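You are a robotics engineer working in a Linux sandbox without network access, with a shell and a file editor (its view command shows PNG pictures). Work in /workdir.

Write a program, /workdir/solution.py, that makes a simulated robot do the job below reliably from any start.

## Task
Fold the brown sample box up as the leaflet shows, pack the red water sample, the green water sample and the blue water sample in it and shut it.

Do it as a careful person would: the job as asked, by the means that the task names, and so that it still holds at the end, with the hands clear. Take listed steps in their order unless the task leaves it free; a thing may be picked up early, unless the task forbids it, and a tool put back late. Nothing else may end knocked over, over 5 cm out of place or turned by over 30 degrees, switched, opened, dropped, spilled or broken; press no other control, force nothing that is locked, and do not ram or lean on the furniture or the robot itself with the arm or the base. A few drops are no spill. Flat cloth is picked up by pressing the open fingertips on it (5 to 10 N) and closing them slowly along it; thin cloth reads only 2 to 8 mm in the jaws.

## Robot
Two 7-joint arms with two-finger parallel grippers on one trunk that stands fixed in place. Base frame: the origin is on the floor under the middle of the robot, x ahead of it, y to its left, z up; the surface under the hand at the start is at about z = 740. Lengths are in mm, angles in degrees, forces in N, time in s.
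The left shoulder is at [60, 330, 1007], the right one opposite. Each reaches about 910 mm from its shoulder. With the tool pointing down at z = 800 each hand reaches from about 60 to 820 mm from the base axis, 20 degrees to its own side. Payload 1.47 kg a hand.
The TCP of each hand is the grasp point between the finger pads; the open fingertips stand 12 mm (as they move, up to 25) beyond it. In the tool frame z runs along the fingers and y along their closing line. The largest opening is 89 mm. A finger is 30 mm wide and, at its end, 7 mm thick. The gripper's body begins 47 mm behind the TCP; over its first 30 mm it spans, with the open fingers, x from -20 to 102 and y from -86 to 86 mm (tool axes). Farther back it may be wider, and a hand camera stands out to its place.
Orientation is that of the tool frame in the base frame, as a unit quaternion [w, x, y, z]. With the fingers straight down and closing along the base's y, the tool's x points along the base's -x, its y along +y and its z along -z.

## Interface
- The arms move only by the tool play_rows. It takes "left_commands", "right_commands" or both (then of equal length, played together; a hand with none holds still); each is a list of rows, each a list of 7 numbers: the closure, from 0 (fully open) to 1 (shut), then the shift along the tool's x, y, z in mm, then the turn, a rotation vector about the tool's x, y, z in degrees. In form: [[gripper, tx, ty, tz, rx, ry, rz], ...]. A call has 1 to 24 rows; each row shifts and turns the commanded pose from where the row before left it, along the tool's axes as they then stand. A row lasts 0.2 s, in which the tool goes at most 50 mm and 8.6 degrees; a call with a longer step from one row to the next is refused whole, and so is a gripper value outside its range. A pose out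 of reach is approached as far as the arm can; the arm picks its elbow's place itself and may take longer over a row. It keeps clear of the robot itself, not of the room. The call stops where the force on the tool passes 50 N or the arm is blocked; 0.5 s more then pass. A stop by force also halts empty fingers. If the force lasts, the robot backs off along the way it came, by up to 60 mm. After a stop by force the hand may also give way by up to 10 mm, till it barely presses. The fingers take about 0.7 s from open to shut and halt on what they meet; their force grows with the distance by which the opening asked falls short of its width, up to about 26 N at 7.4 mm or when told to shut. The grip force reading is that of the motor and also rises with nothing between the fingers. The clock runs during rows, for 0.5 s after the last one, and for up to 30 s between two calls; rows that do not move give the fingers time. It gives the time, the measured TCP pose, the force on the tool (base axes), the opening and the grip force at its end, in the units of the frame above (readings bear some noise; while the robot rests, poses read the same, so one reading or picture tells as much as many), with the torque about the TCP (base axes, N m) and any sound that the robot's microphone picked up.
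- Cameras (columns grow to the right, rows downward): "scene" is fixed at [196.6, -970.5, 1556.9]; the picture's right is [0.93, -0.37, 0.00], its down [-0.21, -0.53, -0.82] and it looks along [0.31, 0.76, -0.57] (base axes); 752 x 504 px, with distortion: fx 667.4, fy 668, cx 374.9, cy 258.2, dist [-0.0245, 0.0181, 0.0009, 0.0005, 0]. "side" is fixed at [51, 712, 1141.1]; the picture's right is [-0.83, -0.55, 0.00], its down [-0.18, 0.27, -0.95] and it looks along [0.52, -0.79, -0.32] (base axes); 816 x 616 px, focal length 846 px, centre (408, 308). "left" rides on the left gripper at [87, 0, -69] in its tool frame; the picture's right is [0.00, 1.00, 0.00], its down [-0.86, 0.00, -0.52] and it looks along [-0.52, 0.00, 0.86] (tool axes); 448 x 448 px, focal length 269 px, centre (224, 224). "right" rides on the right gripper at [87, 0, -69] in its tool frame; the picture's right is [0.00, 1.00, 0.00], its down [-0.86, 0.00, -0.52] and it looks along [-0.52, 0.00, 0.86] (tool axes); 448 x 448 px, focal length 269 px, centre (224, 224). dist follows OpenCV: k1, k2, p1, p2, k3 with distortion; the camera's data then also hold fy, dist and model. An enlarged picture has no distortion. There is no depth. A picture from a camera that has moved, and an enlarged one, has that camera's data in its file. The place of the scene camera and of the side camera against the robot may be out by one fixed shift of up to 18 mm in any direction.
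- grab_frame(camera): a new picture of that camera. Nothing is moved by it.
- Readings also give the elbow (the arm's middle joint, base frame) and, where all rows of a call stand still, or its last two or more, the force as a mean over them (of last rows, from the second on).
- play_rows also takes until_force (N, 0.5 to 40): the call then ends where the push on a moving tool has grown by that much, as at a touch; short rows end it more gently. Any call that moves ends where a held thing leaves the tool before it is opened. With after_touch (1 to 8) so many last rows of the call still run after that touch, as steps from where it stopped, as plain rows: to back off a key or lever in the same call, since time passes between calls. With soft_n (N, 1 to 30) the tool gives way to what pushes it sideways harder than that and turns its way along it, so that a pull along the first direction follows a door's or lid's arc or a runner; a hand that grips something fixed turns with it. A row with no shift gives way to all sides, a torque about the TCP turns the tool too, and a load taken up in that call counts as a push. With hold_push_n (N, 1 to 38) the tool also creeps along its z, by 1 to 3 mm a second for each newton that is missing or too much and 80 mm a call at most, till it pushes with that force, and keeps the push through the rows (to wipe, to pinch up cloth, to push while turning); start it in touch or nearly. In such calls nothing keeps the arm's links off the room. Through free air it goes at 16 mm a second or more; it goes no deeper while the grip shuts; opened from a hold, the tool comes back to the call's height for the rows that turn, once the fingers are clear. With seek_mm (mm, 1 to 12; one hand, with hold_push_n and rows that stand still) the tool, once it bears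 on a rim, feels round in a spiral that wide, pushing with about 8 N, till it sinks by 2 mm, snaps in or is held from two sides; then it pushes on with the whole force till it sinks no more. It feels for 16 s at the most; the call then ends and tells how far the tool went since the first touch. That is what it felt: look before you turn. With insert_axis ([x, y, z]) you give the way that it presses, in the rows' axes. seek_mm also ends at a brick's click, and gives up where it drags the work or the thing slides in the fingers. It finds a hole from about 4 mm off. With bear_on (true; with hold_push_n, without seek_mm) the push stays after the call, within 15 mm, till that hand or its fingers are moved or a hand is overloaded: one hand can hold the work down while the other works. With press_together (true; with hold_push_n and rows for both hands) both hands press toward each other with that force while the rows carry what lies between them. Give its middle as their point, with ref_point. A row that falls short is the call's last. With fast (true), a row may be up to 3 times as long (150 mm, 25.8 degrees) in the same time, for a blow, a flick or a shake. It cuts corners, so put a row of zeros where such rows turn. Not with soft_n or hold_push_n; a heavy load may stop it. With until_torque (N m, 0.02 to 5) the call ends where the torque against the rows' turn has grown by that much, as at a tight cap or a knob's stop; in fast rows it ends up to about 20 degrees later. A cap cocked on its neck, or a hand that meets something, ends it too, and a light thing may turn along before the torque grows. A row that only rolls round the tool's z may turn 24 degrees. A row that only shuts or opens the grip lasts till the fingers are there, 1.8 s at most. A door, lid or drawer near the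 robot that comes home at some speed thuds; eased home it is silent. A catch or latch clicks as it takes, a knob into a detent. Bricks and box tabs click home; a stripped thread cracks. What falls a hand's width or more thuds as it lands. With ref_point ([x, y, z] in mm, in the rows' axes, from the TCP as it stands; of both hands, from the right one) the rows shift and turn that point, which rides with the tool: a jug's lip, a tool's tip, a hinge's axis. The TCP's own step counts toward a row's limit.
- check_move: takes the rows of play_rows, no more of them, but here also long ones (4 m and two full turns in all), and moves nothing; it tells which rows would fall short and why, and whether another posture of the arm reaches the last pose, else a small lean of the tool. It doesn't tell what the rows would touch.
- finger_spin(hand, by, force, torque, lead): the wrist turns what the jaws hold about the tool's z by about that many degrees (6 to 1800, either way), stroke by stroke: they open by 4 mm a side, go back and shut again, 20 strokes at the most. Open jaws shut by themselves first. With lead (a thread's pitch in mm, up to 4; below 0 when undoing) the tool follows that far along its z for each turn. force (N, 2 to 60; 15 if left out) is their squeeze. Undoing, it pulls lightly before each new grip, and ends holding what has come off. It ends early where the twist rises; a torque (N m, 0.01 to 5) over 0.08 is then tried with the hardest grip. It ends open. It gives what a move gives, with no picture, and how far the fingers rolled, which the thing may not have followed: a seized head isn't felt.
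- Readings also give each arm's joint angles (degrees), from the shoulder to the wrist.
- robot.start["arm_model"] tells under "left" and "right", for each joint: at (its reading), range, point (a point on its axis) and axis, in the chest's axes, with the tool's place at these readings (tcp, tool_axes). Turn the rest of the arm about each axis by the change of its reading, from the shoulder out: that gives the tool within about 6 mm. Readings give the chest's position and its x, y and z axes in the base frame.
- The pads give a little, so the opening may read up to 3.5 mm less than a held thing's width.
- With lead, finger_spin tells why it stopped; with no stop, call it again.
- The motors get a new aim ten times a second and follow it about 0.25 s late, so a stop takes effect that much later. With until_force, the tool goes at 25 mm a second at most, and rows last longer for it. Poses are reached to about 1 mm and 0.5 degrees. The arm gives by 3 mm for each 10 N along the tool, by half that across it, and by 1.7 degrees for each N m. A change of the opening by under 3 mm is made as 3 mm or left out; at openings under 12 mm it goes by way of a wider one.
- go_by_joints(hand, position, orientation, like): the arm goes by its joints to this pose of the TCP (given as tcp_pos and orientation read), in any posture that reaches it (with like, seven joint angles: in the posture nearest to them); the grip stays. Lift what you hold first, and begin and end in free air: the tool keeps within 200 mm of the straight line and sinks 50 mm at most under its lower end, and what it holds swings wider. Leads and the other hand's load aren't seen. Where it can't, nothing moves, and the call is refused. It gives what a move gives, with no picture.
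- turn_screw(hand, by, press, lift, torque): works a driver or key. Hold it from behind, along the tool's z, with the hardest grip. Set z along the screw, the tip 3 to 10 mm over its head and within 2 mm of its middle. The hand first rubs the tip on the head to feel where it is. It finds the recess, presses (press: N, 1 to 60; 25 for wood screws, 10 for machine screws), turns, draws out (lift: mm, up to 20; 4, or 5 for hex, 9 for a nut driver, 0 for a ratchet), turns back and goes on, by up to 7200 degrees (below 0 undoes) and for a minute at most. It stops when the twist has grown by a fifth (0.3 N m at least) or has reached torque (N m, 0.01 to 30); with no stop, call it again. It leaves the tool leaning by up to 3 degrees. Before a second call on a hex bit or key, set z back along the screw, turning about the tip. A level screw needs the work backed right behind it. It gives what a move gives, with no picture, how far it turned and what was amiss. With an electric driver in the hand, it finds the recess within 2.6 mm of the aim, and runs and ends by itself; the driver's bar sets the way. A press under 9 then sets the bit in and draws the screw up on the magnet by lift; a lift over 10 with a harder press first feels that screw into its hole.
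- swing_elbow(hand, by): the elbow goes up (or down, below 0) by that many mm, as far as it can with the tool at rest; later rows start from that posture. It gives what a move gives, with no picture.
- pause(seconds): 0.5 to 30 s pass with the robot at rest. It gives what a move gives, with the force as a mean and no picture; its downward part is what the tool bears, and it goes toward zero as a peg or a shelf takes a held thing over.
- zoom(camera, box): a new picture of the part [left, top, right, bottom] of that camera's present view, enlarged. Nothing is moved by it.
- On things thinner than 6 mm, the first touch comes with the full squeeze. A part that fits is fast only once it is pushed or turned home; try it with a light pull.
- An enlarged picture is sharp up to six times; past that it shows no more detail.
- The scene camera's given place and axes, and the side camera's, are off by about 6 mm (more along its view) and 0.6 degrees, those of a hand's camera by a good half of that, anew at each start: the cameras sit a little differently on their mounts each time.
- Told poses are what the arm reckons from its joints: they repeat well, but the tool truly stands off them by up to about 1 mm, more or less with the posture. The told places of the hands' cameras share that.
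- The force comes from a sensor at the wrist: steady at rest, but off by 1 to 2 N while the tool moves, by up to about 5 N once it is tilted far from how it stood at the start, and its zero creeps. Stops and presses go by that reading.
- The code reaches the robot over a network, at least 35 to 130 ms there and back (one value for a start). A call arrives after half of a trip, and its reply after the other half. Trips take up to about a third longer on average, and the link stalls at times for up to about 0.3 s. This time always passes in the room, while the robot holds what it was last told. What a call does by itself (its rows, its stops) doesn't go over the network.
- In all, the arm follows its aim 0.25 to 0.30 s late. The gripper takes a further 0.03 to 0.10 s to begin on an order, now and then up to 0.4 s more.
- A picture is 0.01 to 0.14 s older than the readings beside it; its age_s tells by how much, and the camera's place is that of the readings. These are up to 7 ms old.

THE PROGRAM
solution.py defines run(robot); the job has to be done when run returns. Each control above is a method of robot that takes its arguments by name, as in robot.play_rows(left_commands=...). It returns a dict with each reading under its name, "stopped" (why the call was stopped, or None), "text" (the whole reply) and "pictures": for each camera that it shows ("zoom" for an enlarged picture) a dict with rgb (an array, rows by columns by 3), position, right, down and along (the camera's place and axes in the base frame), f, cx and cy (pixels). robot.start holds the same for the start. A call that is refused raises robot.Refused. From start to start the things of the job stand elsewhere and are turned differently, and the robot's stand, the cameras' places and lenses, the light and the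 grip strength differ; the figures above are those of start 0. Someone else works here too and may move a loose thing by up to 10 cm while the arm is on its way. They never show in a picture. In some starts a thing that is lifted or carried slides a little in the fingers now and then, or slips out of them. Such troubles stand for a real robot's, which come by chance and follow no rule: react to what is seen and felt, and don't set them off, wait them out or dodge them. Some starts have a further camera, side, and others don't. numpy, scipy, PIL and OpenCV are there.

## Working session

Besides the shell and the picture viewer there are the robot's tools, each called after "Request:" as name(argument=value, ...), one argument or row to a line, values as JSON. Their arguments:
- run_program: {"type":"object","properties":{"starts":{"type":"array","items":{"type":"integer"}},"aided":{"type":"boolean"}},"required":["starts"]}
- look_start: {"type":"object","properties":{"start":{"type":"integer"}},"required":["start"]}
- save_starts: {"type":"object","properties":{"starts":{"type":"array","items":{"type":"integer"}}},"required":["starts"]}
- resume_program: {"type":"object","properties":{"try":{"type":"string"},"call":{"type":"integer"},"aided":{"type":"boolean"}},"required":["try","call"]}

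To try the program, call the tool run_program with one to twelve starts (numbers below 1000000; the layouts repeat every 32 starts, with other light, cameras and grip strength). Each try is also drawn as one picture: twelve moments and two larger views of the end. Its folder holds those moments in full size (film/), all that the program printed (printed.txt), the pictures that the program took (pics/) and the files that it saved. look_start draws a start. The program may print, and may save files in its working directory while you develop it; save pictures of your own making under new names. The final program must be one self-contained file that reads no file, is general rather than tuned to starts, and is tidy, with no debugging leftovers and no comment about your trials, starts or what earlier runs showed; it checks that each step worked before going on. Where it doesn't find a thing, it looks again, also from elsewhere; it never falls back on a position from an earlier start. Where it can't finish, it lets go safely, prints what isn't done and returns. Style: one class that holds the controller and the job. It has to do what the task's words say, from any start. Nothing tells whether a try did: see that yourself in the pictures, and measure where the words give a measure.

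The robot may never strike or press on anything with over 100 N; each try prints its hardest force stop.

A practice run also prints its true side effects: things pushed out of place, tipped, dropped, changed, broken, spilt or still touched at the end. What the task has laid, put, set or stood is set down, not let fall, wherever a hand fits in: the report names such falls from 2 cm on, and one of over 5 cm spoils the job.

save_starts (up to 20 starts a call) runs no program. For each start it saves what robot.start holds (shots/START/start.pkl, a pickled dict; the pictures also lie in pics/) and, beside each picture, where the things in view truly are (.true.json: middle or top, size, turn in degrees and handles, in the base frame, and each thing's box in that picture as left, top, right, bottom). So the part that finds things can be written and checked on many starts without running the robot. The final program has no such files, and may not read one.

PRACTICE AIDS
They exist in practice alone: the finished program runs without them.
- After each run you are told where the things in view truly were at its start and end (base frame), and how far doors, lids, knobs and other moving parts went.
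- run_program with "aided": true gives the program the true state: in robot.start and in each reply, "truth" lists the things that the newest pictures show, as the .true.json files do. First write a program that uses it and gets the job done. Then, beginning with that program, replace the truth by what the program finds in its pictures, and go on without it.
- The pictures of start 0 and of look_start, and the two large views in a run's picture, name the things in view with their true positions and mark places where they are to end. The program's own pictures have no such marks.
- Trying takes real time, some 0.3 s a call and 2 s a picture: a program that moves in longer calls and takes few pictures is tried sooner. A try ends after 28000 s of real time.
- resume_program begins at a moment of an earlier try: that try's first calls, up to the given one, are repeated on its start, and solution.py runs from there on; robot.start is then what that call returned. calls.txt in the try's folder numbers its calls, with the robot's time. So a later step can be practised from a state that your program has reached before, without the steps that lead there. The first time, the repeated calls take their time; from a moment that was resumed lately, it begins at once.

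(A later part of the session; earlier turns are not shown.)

```bash
cd /workdir && cat build.py dev/devsub.py exp/watch.py brief.sh detail.sh dev/shots.py
```

```text
#!/usr/bin/env python3
"""build.py            -> final program
build.py dev [guided] [RUN CALL] [extra.py] -> dev program (resuming from the state saved in RUN at CALL)"""
import sys,glob,pickle,os
parts=[open(p).read() for p in sorted(glob.glob('/workdir/src/[0-8]*.py'))]
a=sys.argv[1:]
if a:
    parts.append(open('/workdir/dev/devsub.py').read())
    resume='None'
    runs=[x for x in a if x.startswith('runs/')]
    if runs:
        call=int(a[a.index(runs[0])+1]); states=pickle.load(open(f'/workdir/{runs[0]}/dev.pkl','rb'))[1]
        k=max(c for c in states if c<=call); print('state of call',k,states[k]['todo'][:1])
        resume=f'({call}, pickle.loads({pickle.dumps(states[k])!r}))'
    parts.append(f'''

Dev.guided = {'guided' in a}
RESUME = {resume}
if RESUME:
    Dev.do_job = Dev.go_on


def run(robot):
    Dev(robot, RESUME).run()
''')
    parts+=['\n\n'+open(x).read() for x in a if x.endswith('.py')]
else:
    parts.append(open('/workdir/src/90_run.py').read())
open(os.environ.get('OUT','/workdir/solution.py'),'w').write(''.join(parts))
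compile(''.join(parts),'solution.py','exec')


import pickle, time, traceback
np.set_printoptions(precision=1, suppress=True, linewidth=200)
SHORT = {'left side':'Ls','right side':'Rs','left front ear':'Lf','right front ear':'Rf','left back ear':'Lb','right back ear':'Rb','front wall':'A','wall top':'B','inner wall':'C','back wall':'D','lid':'L','left wing':'Lw','right wing':'Rw','flap':'F'}
PIV = {'right side':(81.5,0),'left side':(-81.5,0),'front wall':(0,-66.5),'back wall':(0,66.5)}
STATE = ("table", "borders", "leaflet", "mounts", "centre", "yaw", "angles", "samples", "packed", "todo", "model", "chest", "girth")


class Proxy:
    def __init__(self, robot, dev):
        self._r, self._d = robot, dev
        self.start, self.Refused = robot.start, robot.Refused

    def __getattr__(self, name):
        f = getattr(self._r, name)
        def call(**k):
            r = f(**k)
            self._d.calls += 1
            self._d.note(r)
            return r
        return call


class Dev(BoxPacker):
    guided = False

    def __init__(self, robot, resume=None):
        self.calls, self.th, self.fresh, self.shots, self.states, self.tag, self.quiet = 0, {}, set(), [], {}, "", False
        self.file = open("log.txt", "w")
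        proxy = Proxy(robot, self)
        self.note(robot.start)
        if resume:
            self.calls, state = resume
            proxy.start = {**proxy.pause(seconds=0.5), "arm_model": state["model"]}
        super().__init__(proxy)
        if resume:
            self.__dict__.update(state)
            for h in HANDS:
                w = self.aim[h][2]
                self.aim[h] = self.aim[h][:2] + (0.0 if w < 2 else FULL_OPEN if w > 87 else w,)

    def log(self, *a):
        print(f"[{self.calls} {self.reading['time_s']:.0f}s]", *a, file=self.file, flush=True)

    def note(self, r):
        t = r.get("truth")
        if t:
            t = t.get("things", []) if isinstance(t, dict) else t
            names = [x["name"].replace("brown sample box", "").replace("lid wing", "wing").replace("lid flap", "flap").replace(" water sample", "").strip() or "box" for x in t]
            self.th.update(zip(names, t))
            self.fresh |= set(names)

    def true_place(self):
        if "box" not in self.fresh:
            return None
        A, B = [(0, 0)], [self.th["box"]["centre"][:2]]
        for k, p in PIV.items():
            if k in self.fresh:
                A.append(p); B.append(self.th[k]["pivot"][:2])
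        a, b = np.array(A) @ [1, 1j], np.array(B) @ [1, 1j]
        r = np.exp(1j * np.radians(self.th["box"]["yaw"]))
        if len(A) > 3:
            r = np.sum((b - b.mean()) * np.conj(a - a.mean())); r /= abs(r)
        c = b.mean() - r * a.mean()
        return vec(c.real, c.imag), float(np.degrees(np.angle(r)))

    def true_angles(self):
        return {k: self.th[k]["now"] for k in SHORT if k in self.th}

    def state(self):
        return pickle.loads(pickle.dumps({k: getattr(self, k) for k in STATE}))

    def save(self):
        self.states[self.calls] = self.state()
        pickle.dump((self.shots, self.states), open("dev.pkl", "wb"))

    def view(self, hand, picture=None):
        if hand == "left" or self.calls != getattr(self, "last_view", -1):
            self.fresh = set()
        v = super().view(hand, picture)
        self.last_view = self.calls
        st = self.state(); st.pop("model")
        self.shots.append(dict(call=self.calls, hand=hand, tag=self.tag, state=st, fresh=set(self.fresh), truth=dict(self.th), place=self.true_place(),
                               reading={k: x for k, x in self.reading.items() if k not in ("pictures", "text", "truth", "arm_model")}))
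        return v

    def compare(self, what, loose=()):
        place = self.true_place()
        text = f"{what} at {self.centre} {self.yaw:.1f} " + " ".join(f"{SHORT[k]}={self.angles[k]:.0f}" for k in loose)
        if place:
            e, a = self.centre - place[0], wrap(self.yaw - place[1])
            bad = np.linalg.norm(e) > 4 or abs(a) > 1.6
            text += f" err {e} {a:.1f} {'VISION-OFF' if bad else ''} true " + " ".join(f"{SHORT[k]}={x:.0f}" for k, x in self.true_angles().items() if abs(x) > 1.5)
            if self.guided:
                if bad:
                    self.centre, self.yaw = place
                if what == "check":
                    self.angles.update(self.true_angles())
        self.log("##", text)

    def survey(self):
        self.tag = "survey"
        super().survey()
        self.compare("survey")
        self.log("## table", round(self.table, 1), [(round(heading(n)), round(l)) for n, l in self.borders], "leaflet", self.leaflet and (round(heading(self.leaflet[0])), round(self.leaflet[1])), self.samples)

    def fit_box(self, *a, **k):
        r = super().fit_box(*a, **k)
        self.log("agreement", round(r, 2))
        return r

    def hover(self, goals, hands):
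        self.tag = "hover " + self.todo[0]
        super().hover(goals, hands)
        self.compare("hover")

    def check_box(self, loose):
        self.tag = "check " + ",".join(loose)
        r = super().check_box(loose)
        self.extra_views()
        self.compare("check", loose)
        return r

    def extra_views(self):
        pass

    def insist(self, what, attempt, done):
        self.save()
        self.log("#### ", what)
        def tried():
            try:
                attempt()
            except (Trouble, self.robot.Refused) as e:
                self.log("## TROUBLE", e)
                raise
        super().insist(what, tried, done)

    def choose_pair(self, step):
        c = super().choose_pair(step)
        self.last_choice = c
        return c

    def bear_down(self, hand, force):
        c = self.last_choice
        self.log("## pair", round(c.margin), c.worker, c.index, c.holder, c.hold)
        super().bear_down(hand, force)

    def drag(self, path):
        self.log("## drag", path[0], "->", path[-1], self.in_the_way(path))
        super().drag(path)

    def carry(self, colour, places, *a):
        self.tag = "carry " + colour
        self.log("## carry", colour, self.samples[colour], "->", places[0][:2])
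        r = super().carry(colour, places, *a)
        self.log("## carried", r, self.samples[colour])
        return r

    def choose_carry(self, *a):
        r = super().choose_carry(*a)
        self.log("## grip", r and r[:3])
        return r

    def st(self, hand, tag=""):
        p, R = self.pose(hand), np.array([self.way(1, 0), self.way(0, 1), UP])
        tip = p[0] + p[1][:, 2] * tip_reach(p[2])
        self.log(tag, hand[0], "tip", R @ (tip - self.at(0, 0)), "e", R @ (p[0] - self.aim[hand][0]), "F", R @ self.force(hand), "w", round(p[2], 1), round(self.aim[hand][2], 1), "g", self.reading[hand + "_gripper_force"])

    def play(self, tracks, **o):
        stop = super().play(tracks, **o)
        for hand in tracks:
            self.st(hand, f"{len(tracks[hand]):2d}")
        for l in self.reading["text"].split("\n"):
            if "short" in l:
                self.log("## SHORT", l[:200])
        if stop and "as much as was asked" not in stop:
            self.log("## STOP", stop[:120])
        for l in self.reading["text"].split("\n"):
            if l.startswith("heard"):
                self.log("## SOUND", l)
        return stop

    def wait(self, seconds):
        super().wait(seconds)
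        if self.watch and self.todo and self.todo[0] in self.watched:
            self.st(self.last_choice.worker, "wait")
            self.peek(self.last_choice.worker)

    def peek(self, hand, tag=""):
        self.robot.grab_frame(camera=self.peek_with or hand)
        self.log("## peek", tag, " ".join(f"{SHORT[k]}={x:.0f}" for k, x in self.true_angles().items() if abs(x) > 1.5 and SHORT[k] in self.watch))

    watch, chunk, peek_with = (), 99, None

    def stroke(self, hand, track):
        if not (self.watch and self.todo and self.todo[0] in self.watched):
            return super().stroke(hand, track)
        for k in range(0, len(track), self.chunk):
            super().stroke(hand, track[k:k + self.chunk])
            if np.abs(self.force(hand)).max() > 1.5 and self.todo[0] == "wall top":
                self.peek(hand)

    def raise_elbows(self):
        before = [vec(*self.reading[h + "_elbow"]) for h in HANDS]
        super().raise_elbows()
        self.log("elbows", *[(b.round(), (self.reading[h + "_elbow"] - b).round(), round(np.linalg.norm(self.inverse(h, [self.pose(h)])[1][0, 3] - self.reading[h + "_elbow"]))) for h, b in zip(HANDS, before)])

    def run(self):
        try:
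            super().run()
        except Exception:
            self.log("## CRASH", traceback.format_exc())
            print("CRASH")
        self.save()
        self.log("## END", self.todo)
Dev.watch, Dev.chunk, Dev.watched = ("A", "B", "C", "Ls", "Rs", "Lf", "Rf"), 99, ("wall top", "left side", "right side")
#!/bin/bash
# brief.sh RUN [from] [to]: key lines
sed -n "/####.*${2:-.}/,/####.*${3:-zzz}/p" runs/$1/log.txt | grep "##" | grep -v -E "## (hover.*[0-9]  true|peek|grip|carried)" | sed -E 's/ at \[[^]]*\] [-0-9.]+//; s/err \[[^]]*\] [-0-9.]+//; s/^\[([0-9]+) [0-9]+s\] #+ */\1 /; s/fold the //; s/array//g; s/  +/ /g; s/stopped in row/row/' | cut -c1-${W:-110} | tr '\n' ';'; echo
#!/bin/bash
# detail.sh RUN from to
sed -n "/####.*$2/,/####.*$3/p" runs/$1/log.txt | grep -v -E "elbows|agreement" | sed -E 's/^\[([0-9]+) [0-9]+s\]/\1/; s/\[ +/[/g; s/  +/ /g' | awk '/peek/{sub(/.*peek/,""); printf " |%s",$0; next}{printf "\n%s",substr($0,1,115)}'; echo
"""Rebuild views of a dev run offline."""
import sys,pickle,json,os,glob; sys.path.insert(0,'/workdir/dev'); sys.path.insert(0,'/workdir')
import offline, numpy as np, cv2
from scipy.spatial.transform import Rotation
def load(run):
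    shots,states=pickle.load(open(f'/workdir/runs/{run}/dev.pkl','rb'))
    files={h:[(p,np.array(json.load(open(p[:-4]+'.json'))['position'])) for p in sorted(glob.glob(f'/workdir/runs/{run}/pics/*_{h}.png'),key=lambda p:int(os.path.basename(p).split('_')[0]))] for h in ('left','right')}
    at={'left':0,'right':0}
    for s in shots:
        h=s['hand']; w,x,y,z=s['reading'][h+'_orientation']; cam=np.array(s['reading'][h+'_tcp_pos'])+Rotation.from_quat([x,y,z,w]).apply([87,0,-69])
        s['run']=run; s['path']=None
        for k in range(at[h],len(files[h])):
            if np.linalg.norm(files[h][k][1]-cam)<3: s['path']=files[h][k][0]; at[h]=k+1; break
    return [s for s in shots if s['path']],states
def picture(sh):
    p=sh['path']; j=json.load(open(p[:-4]+'.json')); j['rgb']=cv2.imread(p)[...,::-1].copy(); return j
def restore(S,sh,d=None):
    if d is None: d=offline.make(S,int(sh['run'].split('start')[1]))
    st=pickle.loads(pickle.dumps(sh['state'])); d.__dict__.update(st); d.reading=sh['reading']; return d
def view(d,sh):
    d.reading=sh['reading']; p=picture(sh); v=d.view(sh['hand'],p); v.rgb=p['rgb']; return v
def sheet(ims,cols,out='/tmp/m.png'):
    h=max(i.shape[0] for i in ims); w=max(i.shape[1] for i in ims); rows=-(-len(ims)//cols)
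    M=np.zeros((rows*h,cols*w,3),np.uint8)
    for k,i in enumerate(ims): M[k//cols*h:k//cols*h+i.shape[0],k%cols*w:k%cols*w+i.shape[1]]=i
    cv2.imwrite(out,M)
```

```bash
cd /workdir && W=170 ./brief.sh 054_start1 | tr ';' '\n' | head -90
```

```text
10 left side
13 hover VISION-OFF true 
14 pair 30 left 1 right 20
34 check Ls=89 Lf=-13 Lb=-14 true Ls=87 Lf=-13 Lb=-13
34 slide the box
34 drag [ 584.8 -14. -135.8] -> [ 560. 60. -210.] ['green', 'blue']
34 carry green (([387.2, -80.6]), np.float64(-107.0)) -> (([696., 296.]), 0)
47 carry blue (([615.1, 217.6]), np.float64(133.0)) -> (([ 632., -344.]), 0)
66 hover VISION-OFF true Ls=87 Lf=-13 Lb=-13
77 check true Ls=87 Lf=-13 Lb=-13
77 right side
81 pair 9 left 1 right 4
100 check Rs=91 Rf=-25 Rb=-24 true Ls=87 Rs=90 Lf=-13 Rf=-25 Lb=-13 Rb=-25
100 left back ear
105 pair 30 right 1 left 45
115 check Lb=87 true Ls=81 Rs=90 Lf=-13 Rf=-25 Lb=88 Rb=-25
115 right back ear
120 pair 30 right 1 left 45
132 check Rb=87 true Ls=81 Rs=83 Lf=-13 Rf=-25 Lb=88 Rb=90
132 left front ear
132 drag [ 567.1 58.2 -209.6] -> [ 560. 60. -210.] []
145 check true Ls=87 Rs=83 Lf=-13 Rf=-25 Lb=88 Rb=90
149 pair 11 left 1 right 16
159 check Lf=87 true Ls=81 Rs=83 Lf=89 Rf=-25 Lb=88 Rb=90
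159 right front ear
163 pair 30 left 1 right 16
174 check Rf=92 true Ls=81 Rs=76 Lf=89 Rf=97 Lb=88 Rb=90
174 inner wall
182 check true Ls=81 Rs=76 Lf=89 Rf=97 Lb=88 Rb=90
185 pair 30 left 1 right 8
201 check C=87 B=9 true Ls=81 Rs=76 Lf=89 Rf=97 Lb=88 Rb=90 B=14 C=81
201 front wall
210 check true Ls=81 Rs=76 Lf=89 Rf=97 Lb=88 Rb=90 B=14 C=81
212 pair 30 left 1 right 20
234 check A=51 true Ls=81 Rs=78 Lf=89 Rf=97 Lb=88 Rb=90 A=51 B=14 C=79
234 wall top
238 pair 16 left 1 right 18
257 SHORT right hand out of reach, approached as far as the arm can: row 1 (row 1: joint 7 at its end (1 is at the shoulder)
 short by 10.0 mm and 4.0 degrees)
259 SHORT right hand out of reach, approached as far as the arm can: row 1 (row 1: joint 7 at its end (1 is at the shoulder)
 short by 22.0 mm and 10.0 degrees)
261 SHORT right hand out of reach, approached as far as the arm can: row 1 (row 1: joint 7 at its end (1 is at the shoulder)
 short by 22.0 mm and 11.0 degrees)
262 TROUBLE a hand does not get to its place
266 SHORT right hand out of reach, approached as far as the arm can: row 1 (row 1: joint 7 at its end (1 is at the shoulder)
 short by 15.0 mm and 0.0 degrees)
273 check A=53 B=26 C=81 Ls=86 Rs=80 Lb=92 Rb=90 Lf=89 Rf=97 true Ls=88 Rs=88 Lf=88 Rf=88 Lb=88 Rb=90 A=53 B=32 C=82
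279 pair 18 left 1 right 18
294 SHORT right hand out of reach, approached as far as the arm can: row 1 (row 1: joint 7 at its end (1 is at the shoulder)
 short by 7.0 mm and 3.0 degrees)
296 SHORT right hand out of reach, approached as far as the arm can: row 1 (row 1: joint 7 at its end (1 is at the shoulder)
 short by 21.0 mm and 10.0 degrees)
298 SHORT right hand out of reach, approached as far as the arm can: row 1 (row 1: joint 7 at its end (1 is at the shoulder)
 short by 21.0 mm and 10.0 degrees)
299 TROUBLE a hand does not get to its place
308 check A=52 B=32 C=83 Ls=87 Rs=88 Lb=96 Rb=90 Lf=88 Rf=88 true Ls=88 Rs=88 Lf=88 Rf=88 Lb=88 Rb=90 A=53 B=32 C=82
314 pair 25 left 1 right 21
324 STOP row 3 (left hand): the held thing left the tool
 the commanded pose is now the measured one
360 check A=86 B=90 C=90 Ls=88 Rs=89 Lb=90 Rb=90 Lf=90 Rf=90 VISION-OFF true Ls=87 Rs=88 Lf=87 Rf=90 Lb=88 Rb=90 A=53 B=34 C=82
360 drag [571.7 89.4 153.5] -> [530. 90. 150.] []
373 check true Ls=88 Rs=88 Lf=88 Rf=90 Lb=88 Rb=90 A=53 B=34 C=82
377 pair 25 left 1 right 16
422 check A=103 B=90 C=90 Ls=88 Rs=91 Lb=95 Rb=90 Lf=94 Rf=102 true Ls=88 Rs=88 Lf=88 Rf=89 Lb=87 Rb=89 A=53 B=37 C=82
423 END ['wall top', 'left wing', 'right wing', 'flap', 'back wall', 'lid']
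```

```bash
cd /workdir && W=170 ./brief.sh 054_start10 | tr ';' '\n' | head -90; ./detail.sh 054_start10 "inner wall" zzz | head -40
```

```text
9 left side
14 pair 29 right 0 left 80
33 check Ls=90 Lf=-22 Lb=-22 true Ls=89 Lf=-22 Lb=-22
33 slide the box
33 drag [ 631.1 -106.9 36.3] -> [ 560. -120. 60.] ['red']
33 carry red (([ 350.8, -117.8]), np.float64(-4.0)) -> (([664., 168.]), 0)
59 check true Ls=89 Lf=-22 Lb=-22
59 right side
59 carry green (([ 468.8, -235. ]), np.float64(-81.0)) -> (([568., 136.]), 0)
79 check true Ls=89 Lf=-22 Lb=-22
82 pair 20 left 1 right 20
103 check Rs=90 Rf=-13 Rb=-13 true Ls=89 Rs=87 Lf=-22 Rf=-13 Lb=-22 Rb=-13
103 left back ear
111 check true Ls=89 Rs=87 Lf=-22 Rf=-13 Lb=-22 Rb=-13
113 pair 29 right 1 left 27
123 check Lb=87 true Ls=82 Rs=87 Lf=-22 Rf=-13 Lb=90 Rb=-13
123 right back ear
127 pair 30 left 0 right 35
138 check Rb=96 true Ls=82 Rs=78 Lf=-22 Rf=-13 Lb=90 Rb=94
138 left front ear
142 pair 30 right 1 left 7
153 check Lf=90 true Ls=82 Rs=78 Lf=91 Rf=-13 Lb=90 Rb=94
153 right front ear
157 pair 11 right 1 left 7
167 check Rf=87 VISION-OFF true Ls=82 Rs=81 Lf=91 Rf=74 Lb=89 Rb=93
167 inner wall
171 pair 30 right 0 left 21
186 check C=59 B=30 true Ls=82 Rs=81 Lf=91 Rf=74 Lb=89 Rb=93 B=40 C=50
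190 pair 30 right 0 left 21
209 check C=76 B=12 true Ls=85 Rs=87 Lf=91 Rf=76 Lb=89 Rb=93 A=22 B=78
213 pair 30 right 0 left 21
233 check C=-3 B=86 true Ls=88 Rs=87 Lf=91 Rf=78 Lb=89 Rb=93 A=27 B=78
237 pair 30 right 0 left 21
265 check C=32 B=97 VISION-OFF true Ls=87 Rs=85 Lf=91 Rf=83 Lb=89 Rb=93 A=51 B=67 C=22
266 END ['inner wall', 'front wall', 'wall top', 'left wing', 'right wing', 'flap', 'back wall', 'lid']


167 #### fold the inner wall
168 15 l tip [-0.4 44.4 73.5] e [-0.3 -0.2 -0.5] F [-0.2 -0.1 0.2] w 0.0 0.0 g 23.0
168 10 r tip [0.3 -130.7 73.9] e [0.3 -0. -0.2] F [0.2 -0.7 0.1] w 70.0 70.0 g 0.1
170 ## hover at [534.9 -119. ] 60.8 err [0.9 -0.8] 0.1 true Ls=82 Rs=81 Lf=91 Rf=74 Lb=89 Rb=93
171 3 l tip [-0.1 43.7 11.7] e [0. -0.9 0.5] F [-0.1 -0.2 0.4] w 0.0 0.0 g 22.8
171 ## pair 30 right 0 left 21
172 5 l tip [-1.4 41.8 5.5] e [-1.3 -2.4 -6. ] F [2.7 8.9 27.6] w 0.0 0.0 g 22.3
173 3 r tip [0.9 -130.1 9. ] e [0.9 0.6 0.3] F [0.1 -0.6 0.2] w 70.0 70.0 g 0.2
174 1 r tip [0.6 -130.3 9.2] e [0.6 0.4 0.5] F [-0. -0.6 0.2] w 70.0 70.0 g 0.0
175 5 r tip [0.2 -130.3 4.6] e [0. 0. 0.] F [0.4 -0.5 0.3] w 70.0 70.0 g 0.0
176 4 r tip [0.1 -123.1 5.4] e [0. -3.7 0.9] F [2.6 -6.7 0.2] w 71.3 70.0 g 3.8
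177 1 r tip [-0. -122.7 6.6] e [-0.1 -5.6 2. ] F [2.3 -9.5 0.3] w 71.6 70.0 g 4.9
178 9 r tip [-0.6 -110.8 36.7] e [-0.7 -8.1 4.5] F [1.2 -10.5 3.9] w 71.9 70.0 g 5.7
179 19 r tip [0.9 -68. 13.4] e [0.7 -0.3 1.9] F [0.2 -0.9 4.1] w 51.5 50.0 g 0.9
181 6 r tip [0.3 -106. 36. ] e [0.4 -0.1 -0.4] F [-0. -0.8 0.4] w 69.6 70.0 g 0.1
182 3 l tip [0.2 44.7 63.9] e [0.9 1.3 -10. ] F [0. 0. 0.1] w 0.0 0.0 g 22.4
182 1 r tip [0.5 -106.2 69. ] e [0.6 -0.4 -0.9] F [0.2 -0.6 0.4] w 69.6 70.0 g 0.0
183 1 l tip [0.2 44. 75.2] e [0. -0.7 1.2] F [0.1 -0.2 0.3] w 0.0 0.0 g 22.7
184 15 l tip [152.8 161.6 303.5] e [-0. -0.7 0.6] F [-0.4 0. 0.4] w 88.8 88.9 g 0.1
184 9 r tip [-178.8 -23.8 302.2] e [0.1 -0.6 -0.6] F [-0. -0.4 0.4] w 88.4 88.9 g 0.0
186 ## check at [535.6 -118.6] 60.7 C=59 B=30 err [-0.4 0.4] 0.1 true Ls=82 Rs=81 Lf=91 Rf=74 Lb=89 Rb=93 B=40 C=50
187 15 l tip [0.6 44. 76.8] e [0.5 -0.6 0.3] F [-0. -0.1 0.2] w 0.0 0.0 g 22.9
187 10 r tip [-0. -130.9 76.6] e [-0. -0.2 0.1] F [0.1 -0.5 0.5] w 69.6 70.0 g 0.2
189 ## hover at [536.3 -119.5] 60.7 err [0.3 -0.5] 0.2 true Ls=82 Rs=81 Lf=91 Rf=74 Lb=89 Rb=93 B=40 C=50
190 3 l tip [0. 43.2 12.4] e [-0. -1.4 1.2] F [-0.2 -0.1 0.5] w 0.0 0.0 g 22.8
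190 ## pair 30 right 0 left 21
191 5 l tip [-0.5 41.4 5.3] e [-0.5 -2.9 -6.1] F [3.7 9.7 28.2] w 0.0 0.0 g 22.0
192 3 r tip [0.4 -130.7 8.4] e [0.4 0. -0.2] F [0.1 -0.5 0.4] w 69.6 70.0 g 0.1
193 1 r tip [0.4 -130.7 8.5] e [0.4 0. -0.1] F [0.3 -0.5 0.6] w 69.6 70.0 g 0.0
194 5 r tip [-0.1 -130.9 4.5] e [0. 0. 0.] F [-0.1 -0.8 0.5] w 69.6 70.0 g 0.1
195 4 r tip [-0.4 -119.7 4.4] e [-0.4 -0.4 0.2] F [0.1 -2.1 2.9] w 70.0 70.0 g 1.3
196 2 r tip [-0.8 -113.9 4.4] e [-0.8 -0.3 0.2] F [-0.1 -1.4 2.1] w 70.0 70.0 g 1.1
197 3 r tip [0. -107.8 4.3] e [0.1 -0.4 0.1] F [-0.2 -1.4 2.1] w 70.0 70.0 g 1.1
198 3 r tip [-0.2 -100.9 4.3] e [-0.2 0.2 0.1] F [0.2 -1.6 2.3] w 70.0 70.0 g 1.4
199 3 r tip [-0.9 -95.1 4.3] e [-0.9 -0. 0.1] F [0.1 -1.7 2.4] w 70.0 70.0 g 1.3
200 9 r tip [-0.9 -73.2 30.9] e [-0.9 -3. -0.9] F [0.8 -5.4 -0.5] w 70.3 70.0 g 2.3
201 19 r tip [-0.2 -63.1 31.7] e [-0.4 -21.4 19.3] F [-3.1 -22.3 24. ] w 56.1 50.0 g 16.4
203 6 r tip [0.2 -78.3 35.4] e [0.2 0.1 -1.1] F [0. -0.4 0.5] w 70.0 70.0 g 0.2
204 3 l tip [-0.1 44.2 64.8] e [0.1 1. -9. ] F [-0.2 -0.2 0.3] w 0.0 0.0 g 23.0
```

```bash
cd /workdir && ./detail.sh 054_start1 "wall top" zzz | sed -n '1,200p' | awk 'NR>=62' | cut -c1-190 | head -90
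```

```text
302 2 l tip [44.2 -67.4 75. ] e [1.1 -1.9 -3.4] F [-0.1 0. -0.1] w 23.9 23.1 g 1.6
303 1 r tip [-5.9 24.3 79.5] e [-0.2 -0.1 0.4] F [-0.5 0.3 0.5] w 14.0 14.0 g 0.0
304 1 l tip [44.3 -67.3 78.1] e [0.1 0.2 -0.2] F [-0.1 0.1 0. ] w 21.3 23.1 g 1.8
305 5 l tip [121.6 -34.6 303.5] e [-0.2 0.7 0.6] F [0.2 0.2 -0.2] w 88.9 88.9 g 0.0
305 11 r tip [-81.4 285.2 304.3] e [0.2 -0.5 1.4] F [-0.4 0.1 0.5] w 88.9 88.9 g 0.1
308 ## check at [559.5 79. ] -213.8 A=52 B=32 C=83 Ls=87 Rs=88 Lb=96 Rb=90 Lf=88 Rf=88 err [0.4 -0.7] 0.2 true Ls=8
309 6 l tip [45.2 -79.6 106.4] e [0.2 1.5 0.4] F [-0.1 0. 0.6] w 88.9 88.9 g 0.3
309 6 r tip [0.6 45.3 79. ] e [0.6 0.5 0.1] F [-1.1 0.8 0.8] w 0.0 0.0 g 19.0
311 1 l tip [44.7 -81.1 106.2] e [-0.3 0. 0.2] F [-0.1 -0.3 0.5] w 88.9 88.9 g 0.0
311 1 r tip [0.5 45.1 79. ] e [0.6 0.4 0.1] F [-1.1 0.9 0.6] w 0.0 0.0 g 18.9
313 ## hover at [558.5 79.7] -213.6 err [-0.7 0.1] 0.2 true Ls=88 Rs=88 Lf=88 Rf=88 Lb=88 Rb=90 A=53 B=32 C=82
314 3 r tip [0.2 45. 11. ] e [0.1 0.3 -0. ] F [-0.6 0.9 0.4] w 0.0 0.0 g 18.8
314 ## pair 25 left 1 right 21
315 5 r tip [-0.9 43. 5.6] e [-0.8 -1.4 -5.7] F [1.9 10.3 27.6] w 0.0 0.0 g 18.7
316 1 l tip [45. -81.7 106.1] e [0. -0.6 0.1] F [-0.1 -0.2 0.6] w 88.9 88.9 g 0.1
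317 4 l tip [45.4 -66.9 40.5] e [0.4 -0.8 -0.5] F [-0.1 -0.2 0.7] w 88.9 88.9 g 0.0
318 14 l tip [44.9 -52.1 55.4] e [-0.1 -1.2 -0.3] F [-0.4 -2.6 -0.9] w 49.7 48.7 g 1.7 | Ls=87 Rs=88 Lf=91 Rf=92 A=91 B=32 C=82
320 3 l tip [44.3 -55.6 46. ] e [-0.7 -2.8 2.5] F [-0. -4.7 2.4] w 40.0 40.0 g 1.3 | Ls=87 Rs=88 Lf=91 Rf=92 A=91 B=32 C=82
322 3 l tip [43.7 -56.6 32.2] e [-1.3 -2.8 3.4] F [0.3 -4.1 4.4] w 35.1 35.0 g 1.3 | Ls=87 Rs=88 Lf=90 Rf=92 A=91 B=34 C=85
324 3 l tip [43.3 -61.4 21.8] e [0. 0. 0.] F [-0.8 -2.7 -0.3] w 22.4 21.5 g 2.5
324 ## STOP stopped in row 3 (left hand): the held thing left the tool; the commanded pose is now the measured one
325 1 l tip [43.3 -61.3 21.7] e [-1.6 -3. 3.1] F [-1.2 -5. 5.1] w 22.4 21.5 g 2.7 | Ls=87 Rs=88 Lf=90 Rf=91 A=89 B=43 C=110
327 3 l tip [43.8 -67.1 19.3] e [-1. -0.1 3.6] F [1.9 -0.8 6.6] w 9.6 2.0 g 17.6 | Ls=88 Rs=88 Lf=90 Rf=90 A=91 B=55 C=123
329 3 r tip [0. 45.6 60.1] e [0.4 1.6 -8.7] F [-0.9 1.1 0.7] w 0.0 0.0 g 19.2
330 11 r tip [-46.4 -69.1 75.2] e [0.3 -0.4 1.2] F [-0.4 1.3 1.5] w 0.0 0.0 g 19.1
331 1 r tip [-47.2 -68.8 67.5] e [-0.5 0.1 -0. ] F [-0.7 1.3 1.5] w 0.0 0.0 g 19.0
332 7 r tip [-46.8 -68.3 60.8] e [0. 0. 0.] F [-0.6 1.9 1.8] w 0.0 0.0 g 19.1
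333 2 r tip [-47.1 -68.7 60.5] e [-0.4 -0.4 3.3] F [0.6 4.6 6.2] w 0.0 0.0 g 18.4 | Ls=88 Rs=88 Lf=90 Rf=90 A=91 B=60 C=120
335 2 r tip [-47.2 -68.9 59.9] e [-0.5 -0.6 6.2] F [0.6 5.7 9.3] w 0.0 0.0 g 18.6 | Ls=88 Rs=88 Lf=90 Rf=90 A=91 B=60 C=120
337 2 r tip [-47.3 -69.6 59.6] e [-0.5 -1.2 9.3] F [1.4 7.8 13.5] w 0.0 0.0 g 18.9 | Ls=88 Rs=88 Lf=90 Rf=90 A=91 B=60 C=119
339 2 r tip [-47.4 -70.2 59.2] e [-0.6 -1.7 12.4] F [1.3 8.2 16.9] w 0.0 0.0 g 18.2 | Ls=88 Rs=88 Lf=90 Rf=90 A=91 B=60 C=119
341 2 r tip [-47.4 -70.4 59.1] e [-0.7 -1.9 15.7] F [2.3 9.4 20.5] w 0.0 0.0 g 18.8 | Ls=88 Rs=88 Lf=90 Rf=90 A=91 B=61 C=119
343 2 r tip [-47.5 -71. 58.8] e [-0.8 -2.4 18.9] F [2.8 11.3 24.3] w 0.0 0.0 g 18.9 | Ls=88 Rs=88 Lf=90 Rf=90 A=90 B=61 C=118
345 2 r tip [-47.5 -71.5 58.6] e [-0.8 -2.9 22.1] F [3.3 11.9 28.4] w 0.0 0.0 g 18.3 | Ls=88 Rs=88 Lf=90 Rf=90 A=90 B=62 C=118
347 2 r tip [-47.6 -72. 58.2] e [-0.9 -3.4 25.2] F [3.9 13.1 31.8] w 0.0 0.0 g 18.6 | Ls=88 Rs=88 Lf=90 Rf=90 A=90 B=62 C=117
349 2 r tip [-47.8 -72.7 57.9] e [-1.2 -4. 27.2] F [4.1 14. 34.5] w 0.0 0.0 g 18.4 | Ls=88 Rs=88 Lf=90 Rf=90 A=90 B=63 C=117
351 1 r tip [-48. -72.8 57.3] e [-1.3 -4.1 28.3] F [3.6 14.6 36.7] w 0.0 0.0 g 18.8 | Ls=88 Rs=88 Lf=90 Rf=90 A=90 B=64 C=116
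353 1 l tip [40.1 -69.2 21.8] e [-2. 0.1 2.9] F [-0.3 -0.2 -0.1] w 24.7 24.0 g 0.8
354 2 r tip [-46.2 -69.3 49.7] e [0.5 -1. 1.1] F [-1.1 1.8 1.3] w 0.0 0.0 g 19.0 | Ls=87 Rs=88 Lf=90 Rf=90 A=89 B=48 C=110
356 2 l tip [40.2 -69.4 77.1] e [-1.9 -0.1 3.5] F [0. -0.2 -0.1] w 24.7 24.0 g 1.1
356 1 r tip [-46.7 -69.6 80.1] e [0. -1.3 1. ] F [-0.6 1.8 1.5] w 0.0 0.0 g 18.1
357 5 l tip [134.4 8.9 303.3] e [0.5 0.2 0.4] F [0.2 0.2 -0.2] w 88.9 88.9 g 0.2
357 15 r tip [-76.6 325.3 303.5] e [-0.1 0.2 0.6] F [-0.1 0. 0.3] w 88.9 88.9 g 0.0
360 ## check at [563.4 72.4] -206.3 A=86 B=90 C=90 Ls=88 Rs=89 Lb=90 Rb=90 Lf=90 Rf=90 err [-8.4 -17. ] 0.2 VISION-
360 ## drag [571.7 89.4 153.5] -> [530. 90. 150.] []
361 6 l tip [-83.2 -0.1 75.5] e [-0.6 -0.2 2. ] F [0.1 -0. -0.2] w 27.6 27.3 g 0.0
361 4 r tip [24.2 558.4 269.2] e [-0.4 -0.9 1.3] F [-0.2 0.2 0.7] w 88.9 88.9 g 0.1
363 1 l tip [-81.4 0.3 71.5] e [0.8 0.3 -2. ] F [-0.2 -0.1 -0.3] w 27.6 27.3 g 0.1
363 1 r tip [24.9 560.1 268.2] e [0.3 0.8 0.3] F [-0.4 0.2 0.7] w 88.9 88.9 g 0.1
364 1 l tip [-82.3 0.1 73.5] e [0.1 0.1 0. ] F [0.1 0. -0.3] w 27.6 27.3 g 0.1
364 1 r tip [25. 560.1 268.2] e [0.4 0.8 0.3] F [-0.1 0.3 0.8] w 88.9 88.9 g 0.0
365 ## hover at [571.9 89. ] 154.1 err [0.1 -0.4] 0.5 true Ls=87 Rs=88 Lf=87 Rf=90 Lb=88 Rb=90 A=53 B=34 C=82
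366 4 l tip [-82.8 -0.2 16.2] e [-0.3 -0.3 0.4] F [-0.1 0.3 0. ] w 27.6 27.3 g 0.0
367 1 l tip [-82.8 -0.3 16.3] e [-0.3 -0.4 0.2] F [0. -0.1 -0.4] w 2.9 0.0 g 19.7
368 4 l tip [-44.6 23.6 16.4] e [-0.4 0.3 0.3] F [0.3 0. 0. ] w 2.9 0.0 g 20.1
369 1 l tip [-44.5 23.7 16.3] e [-0.4 0.4 0.5] F [0. 0.1 -0.2] w 26.8 27.3 g 0.0
370 2 l tip [-81.9 -0.2 74.3] e [0.6 -0.2 0.8] F [0. 0.1 -0.3] w 26.8 27.3 g 0.1
371 6 l tip [130.4 -64.6 302.6] e [1.2 -0.1 -0.3] F [0. -0.2 0.2] w 88.9 88.9 g 0.1
371 5 r tip [-60.8 264.6 302.4] e [-0.2 0.1 -0.5] F [-0.1 0.4 0.8] w 88.9 88.9 g 0.0
373 ## check at [530.6 88.4] 150.3 err [0.2 -0.1] 0.3 true Ls=88 Rs=88 Lf=88 Rf=90 Lb=88 Rb=90 A=53 B=34 C=82
374 6 l tip [44.6 -80.1 106.3] e [-0.4 1.1 0.3] F [-0.4 -0.1 0.3] w 88.9 88.9 g 0.1
374 6 r tip [0.2 37. 76.3] e [0.2 1. -0.7] F [-0.7 0.4 0.7] w 0.0 0.0 g 16.4
376 ## hover at [529.4 89. ] 150.6 err [-1. 0.4] 0.6 true Ls=88 Rs=88 Lf=88 Rf=90 Lb=88 Rb=90 A=53 B=34 C=82
377 3 r tip [-0.2 36.4 11.7] e [-0.3 0.5 -0. ] F [-0.4 0.3 0.6] w 0.0 0.0 g 16.5
377 ## pair 25 left 1 right 16
378 5 r tip [-0.7 33.8 7.9] e [-0.6 -2. -3.8] F [2.7 9.9 27.6] w 0.0 0.0 g 17.2
379 1 l tip [44.9 -81.2 105.5] e [-0. -0.1 -0.6] F [-0.5 -0.1 0.5] w 88.9 88.9 g 0.0
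380 4 l tip [44.3 -65.9 41. ] e [-0.6 0.2 -0.1] F [-0.3 -0.1 0.5] w 88.9 88.9 g 0.1
381 14 l tip [44.7 -53. 54.7] e [-0.3 -2. -1. ] F [0.2 -4.2 -1.8] w 49.9 48.7 g 2.1 | Ls=88 Rs=88 Lf=91 Rf=91 A=91 B=34 C=82
383 3 l tip [43.7 -56.3 46. ] e [-1. -3.4 2.5] F [0.7 -5.1 3.4] w 39.5 40.0 g 2.2 | Ls=88 Rs=88 Lf=90 Rf=91 A=91 B=34 C=82
385 3 l tip [43. -57.4 32. ] e [-1.7 -3.6 3. ] F [-0.4 -4.9 4.8] w 35.9 35.0 g 1.6 | Ls=88 Rs=88 Lf=90 Rf=91 A=91 B=36 C=84
387 3 l tip [42.8 -61.8 21.8] e [-1.9 -3.4 3.2] F [-0.1 -5.7 4.7] w 22.9 21.5 g 3.2 | Ls=88 Rs=88 Lf=90 Rf=91 A=91 B=45 C=108
389 3 l tip [42.6 -67.9 19.7] e [-2. -0.7 3.8] F [2.1 -1.6 8.2] w 9.1 2.0 g 17.8 | Ls=88 Rs=88 Lf=90 Rf=90 A=91 B=57 C=122
391 3 r tip [0.1 38.1 58.9] e [0.3 3.3 -9.6] F [-0.5 0.4 0.6] w 0.0 0.0 g 16.2
392 5 r tip [-45.1 -70. 71.4] e [-0.6 0.3 0.2] F [-0.5 1. 0.6] w 0.0 0.0 g 16.9
393 1 r tip [-45.3 -71.4 65. ] e [-0.7 -0.3 0.4] F [-0.4 0.9 1.3] w 0.0 0.0 g 17.5
394 7 r tip [-45.3 -71. 58. ] e [0. 0. 0.] F [-0.6 1.1 1.9] w 0.0 0.0 g 16.4
395 2 r tip [-45.3 -71.5 57.8] e [-0.1 -0.5 3.5] F [-0.1 2.5 5.6] w 0.0 0.0 g 16.9 | Ls=88 Rs=88 Lf=90 Rf=90 A=91 B=60 C=119
397 2 r tip [-45.5 -72.3 57.4] e [-0.2 -1.1 6.6] F [1.3 3.7 10.5] w 0.0 0.0 g 16.4 | Ls=88 Rs=88 Lf=90 Rf=90 A=91 B=60 C=119
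399 2 r tip [-45.5 -72.8 57.4] e [-0.1 -1.6 10.1] F [2. 5.7 14.6] w 0.0 0.0 g 16.9 | Ls=88 Rs=88 Lf=90 Rf=90 A=91 B=61 C=119
401 2 r tip [-45.5 -73.1 57.6] e [-0.2 -1.8 13.7] F [1.9 6.9 18.3] w 0.0 0.0 g 16.6 | Ls=88 Rs=88 Lf=90 Rf=90 A=90 B=61 C=118
403 2 r tip [-45.6 -73.5 57.5] e [-0.2 -2.2 17.1] F [2.9 7.8 23. ] w 0.0 0.0 g 16.2 | Ls=88 Rs=88 Lf=90 Rf=90 A=90 B=61 C=118
405 2 r tip [-45.6 -74.2 57.4] e [-0.3 -2.9 20.5] F [3.7 9.9 26.9] w 0.0 0.0 g 16.9 | Ls=88 Rs=88 Lf=90 Rf=90 A=90 B=62 C=118
407 2 r tip [-45.6 -74.5 57.3] e [-0.3 -3.1 23.9] F [3.7 9.7 30.2] w 0.0 0.0 g 15.8 | Ls=88 Rs=88 Lf=90 Rf=90 A=90 B=62 C=117
409 2 r tip [-45.6 -75.2 57.2] e [-0.3 -3.8 26.7] F [4.5 11.5 33.8] w 0.0 0.0 g 16.8 | Ls=88 Rs=88 Lf=90 Rf=90 A=90 B=63 C=117
411 1 r tip [-45.7 -75.6 57.2] e [-0.4 -4.1 28.5] F [5.1 11.6 36.2] w 0.0 0.0 g 15.9 | Ls=88 Rs=88 Lf=90 Rf=90 A=90 B=63 C=116
413 1 r tip [-45.8 -76. 57.1] e [-0.5 -4.5 29.5] F [5.3 12. 37.5] w 0.0 0.0 g 16.6 | Ls=88 Rs=88 Lf=90 Rf=90 A=90 B=64 C=116
415 1 l tip [39. -70.2 22.8] e [-2.4 -0.8 3.7] F [-0.3 0.1 0.1] w 23.9 24.0 g 0.1
416 2 r tip [-45.8 -73.3 56.2] e [-0.4 -2.1 8.7] F [-0.4 0.5 11.3] w 0.0 0.0 g 16.7 | Ls=88 Rs=88 Lf=90 Rf=90 A=90 B=67 C=101
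418 2 l tip [40.1 -70.4 76.9] e [-1.4 -1. 3.2] F [0.2 -0.3 -0.3] w 24.4 24.0 g 1.2
```

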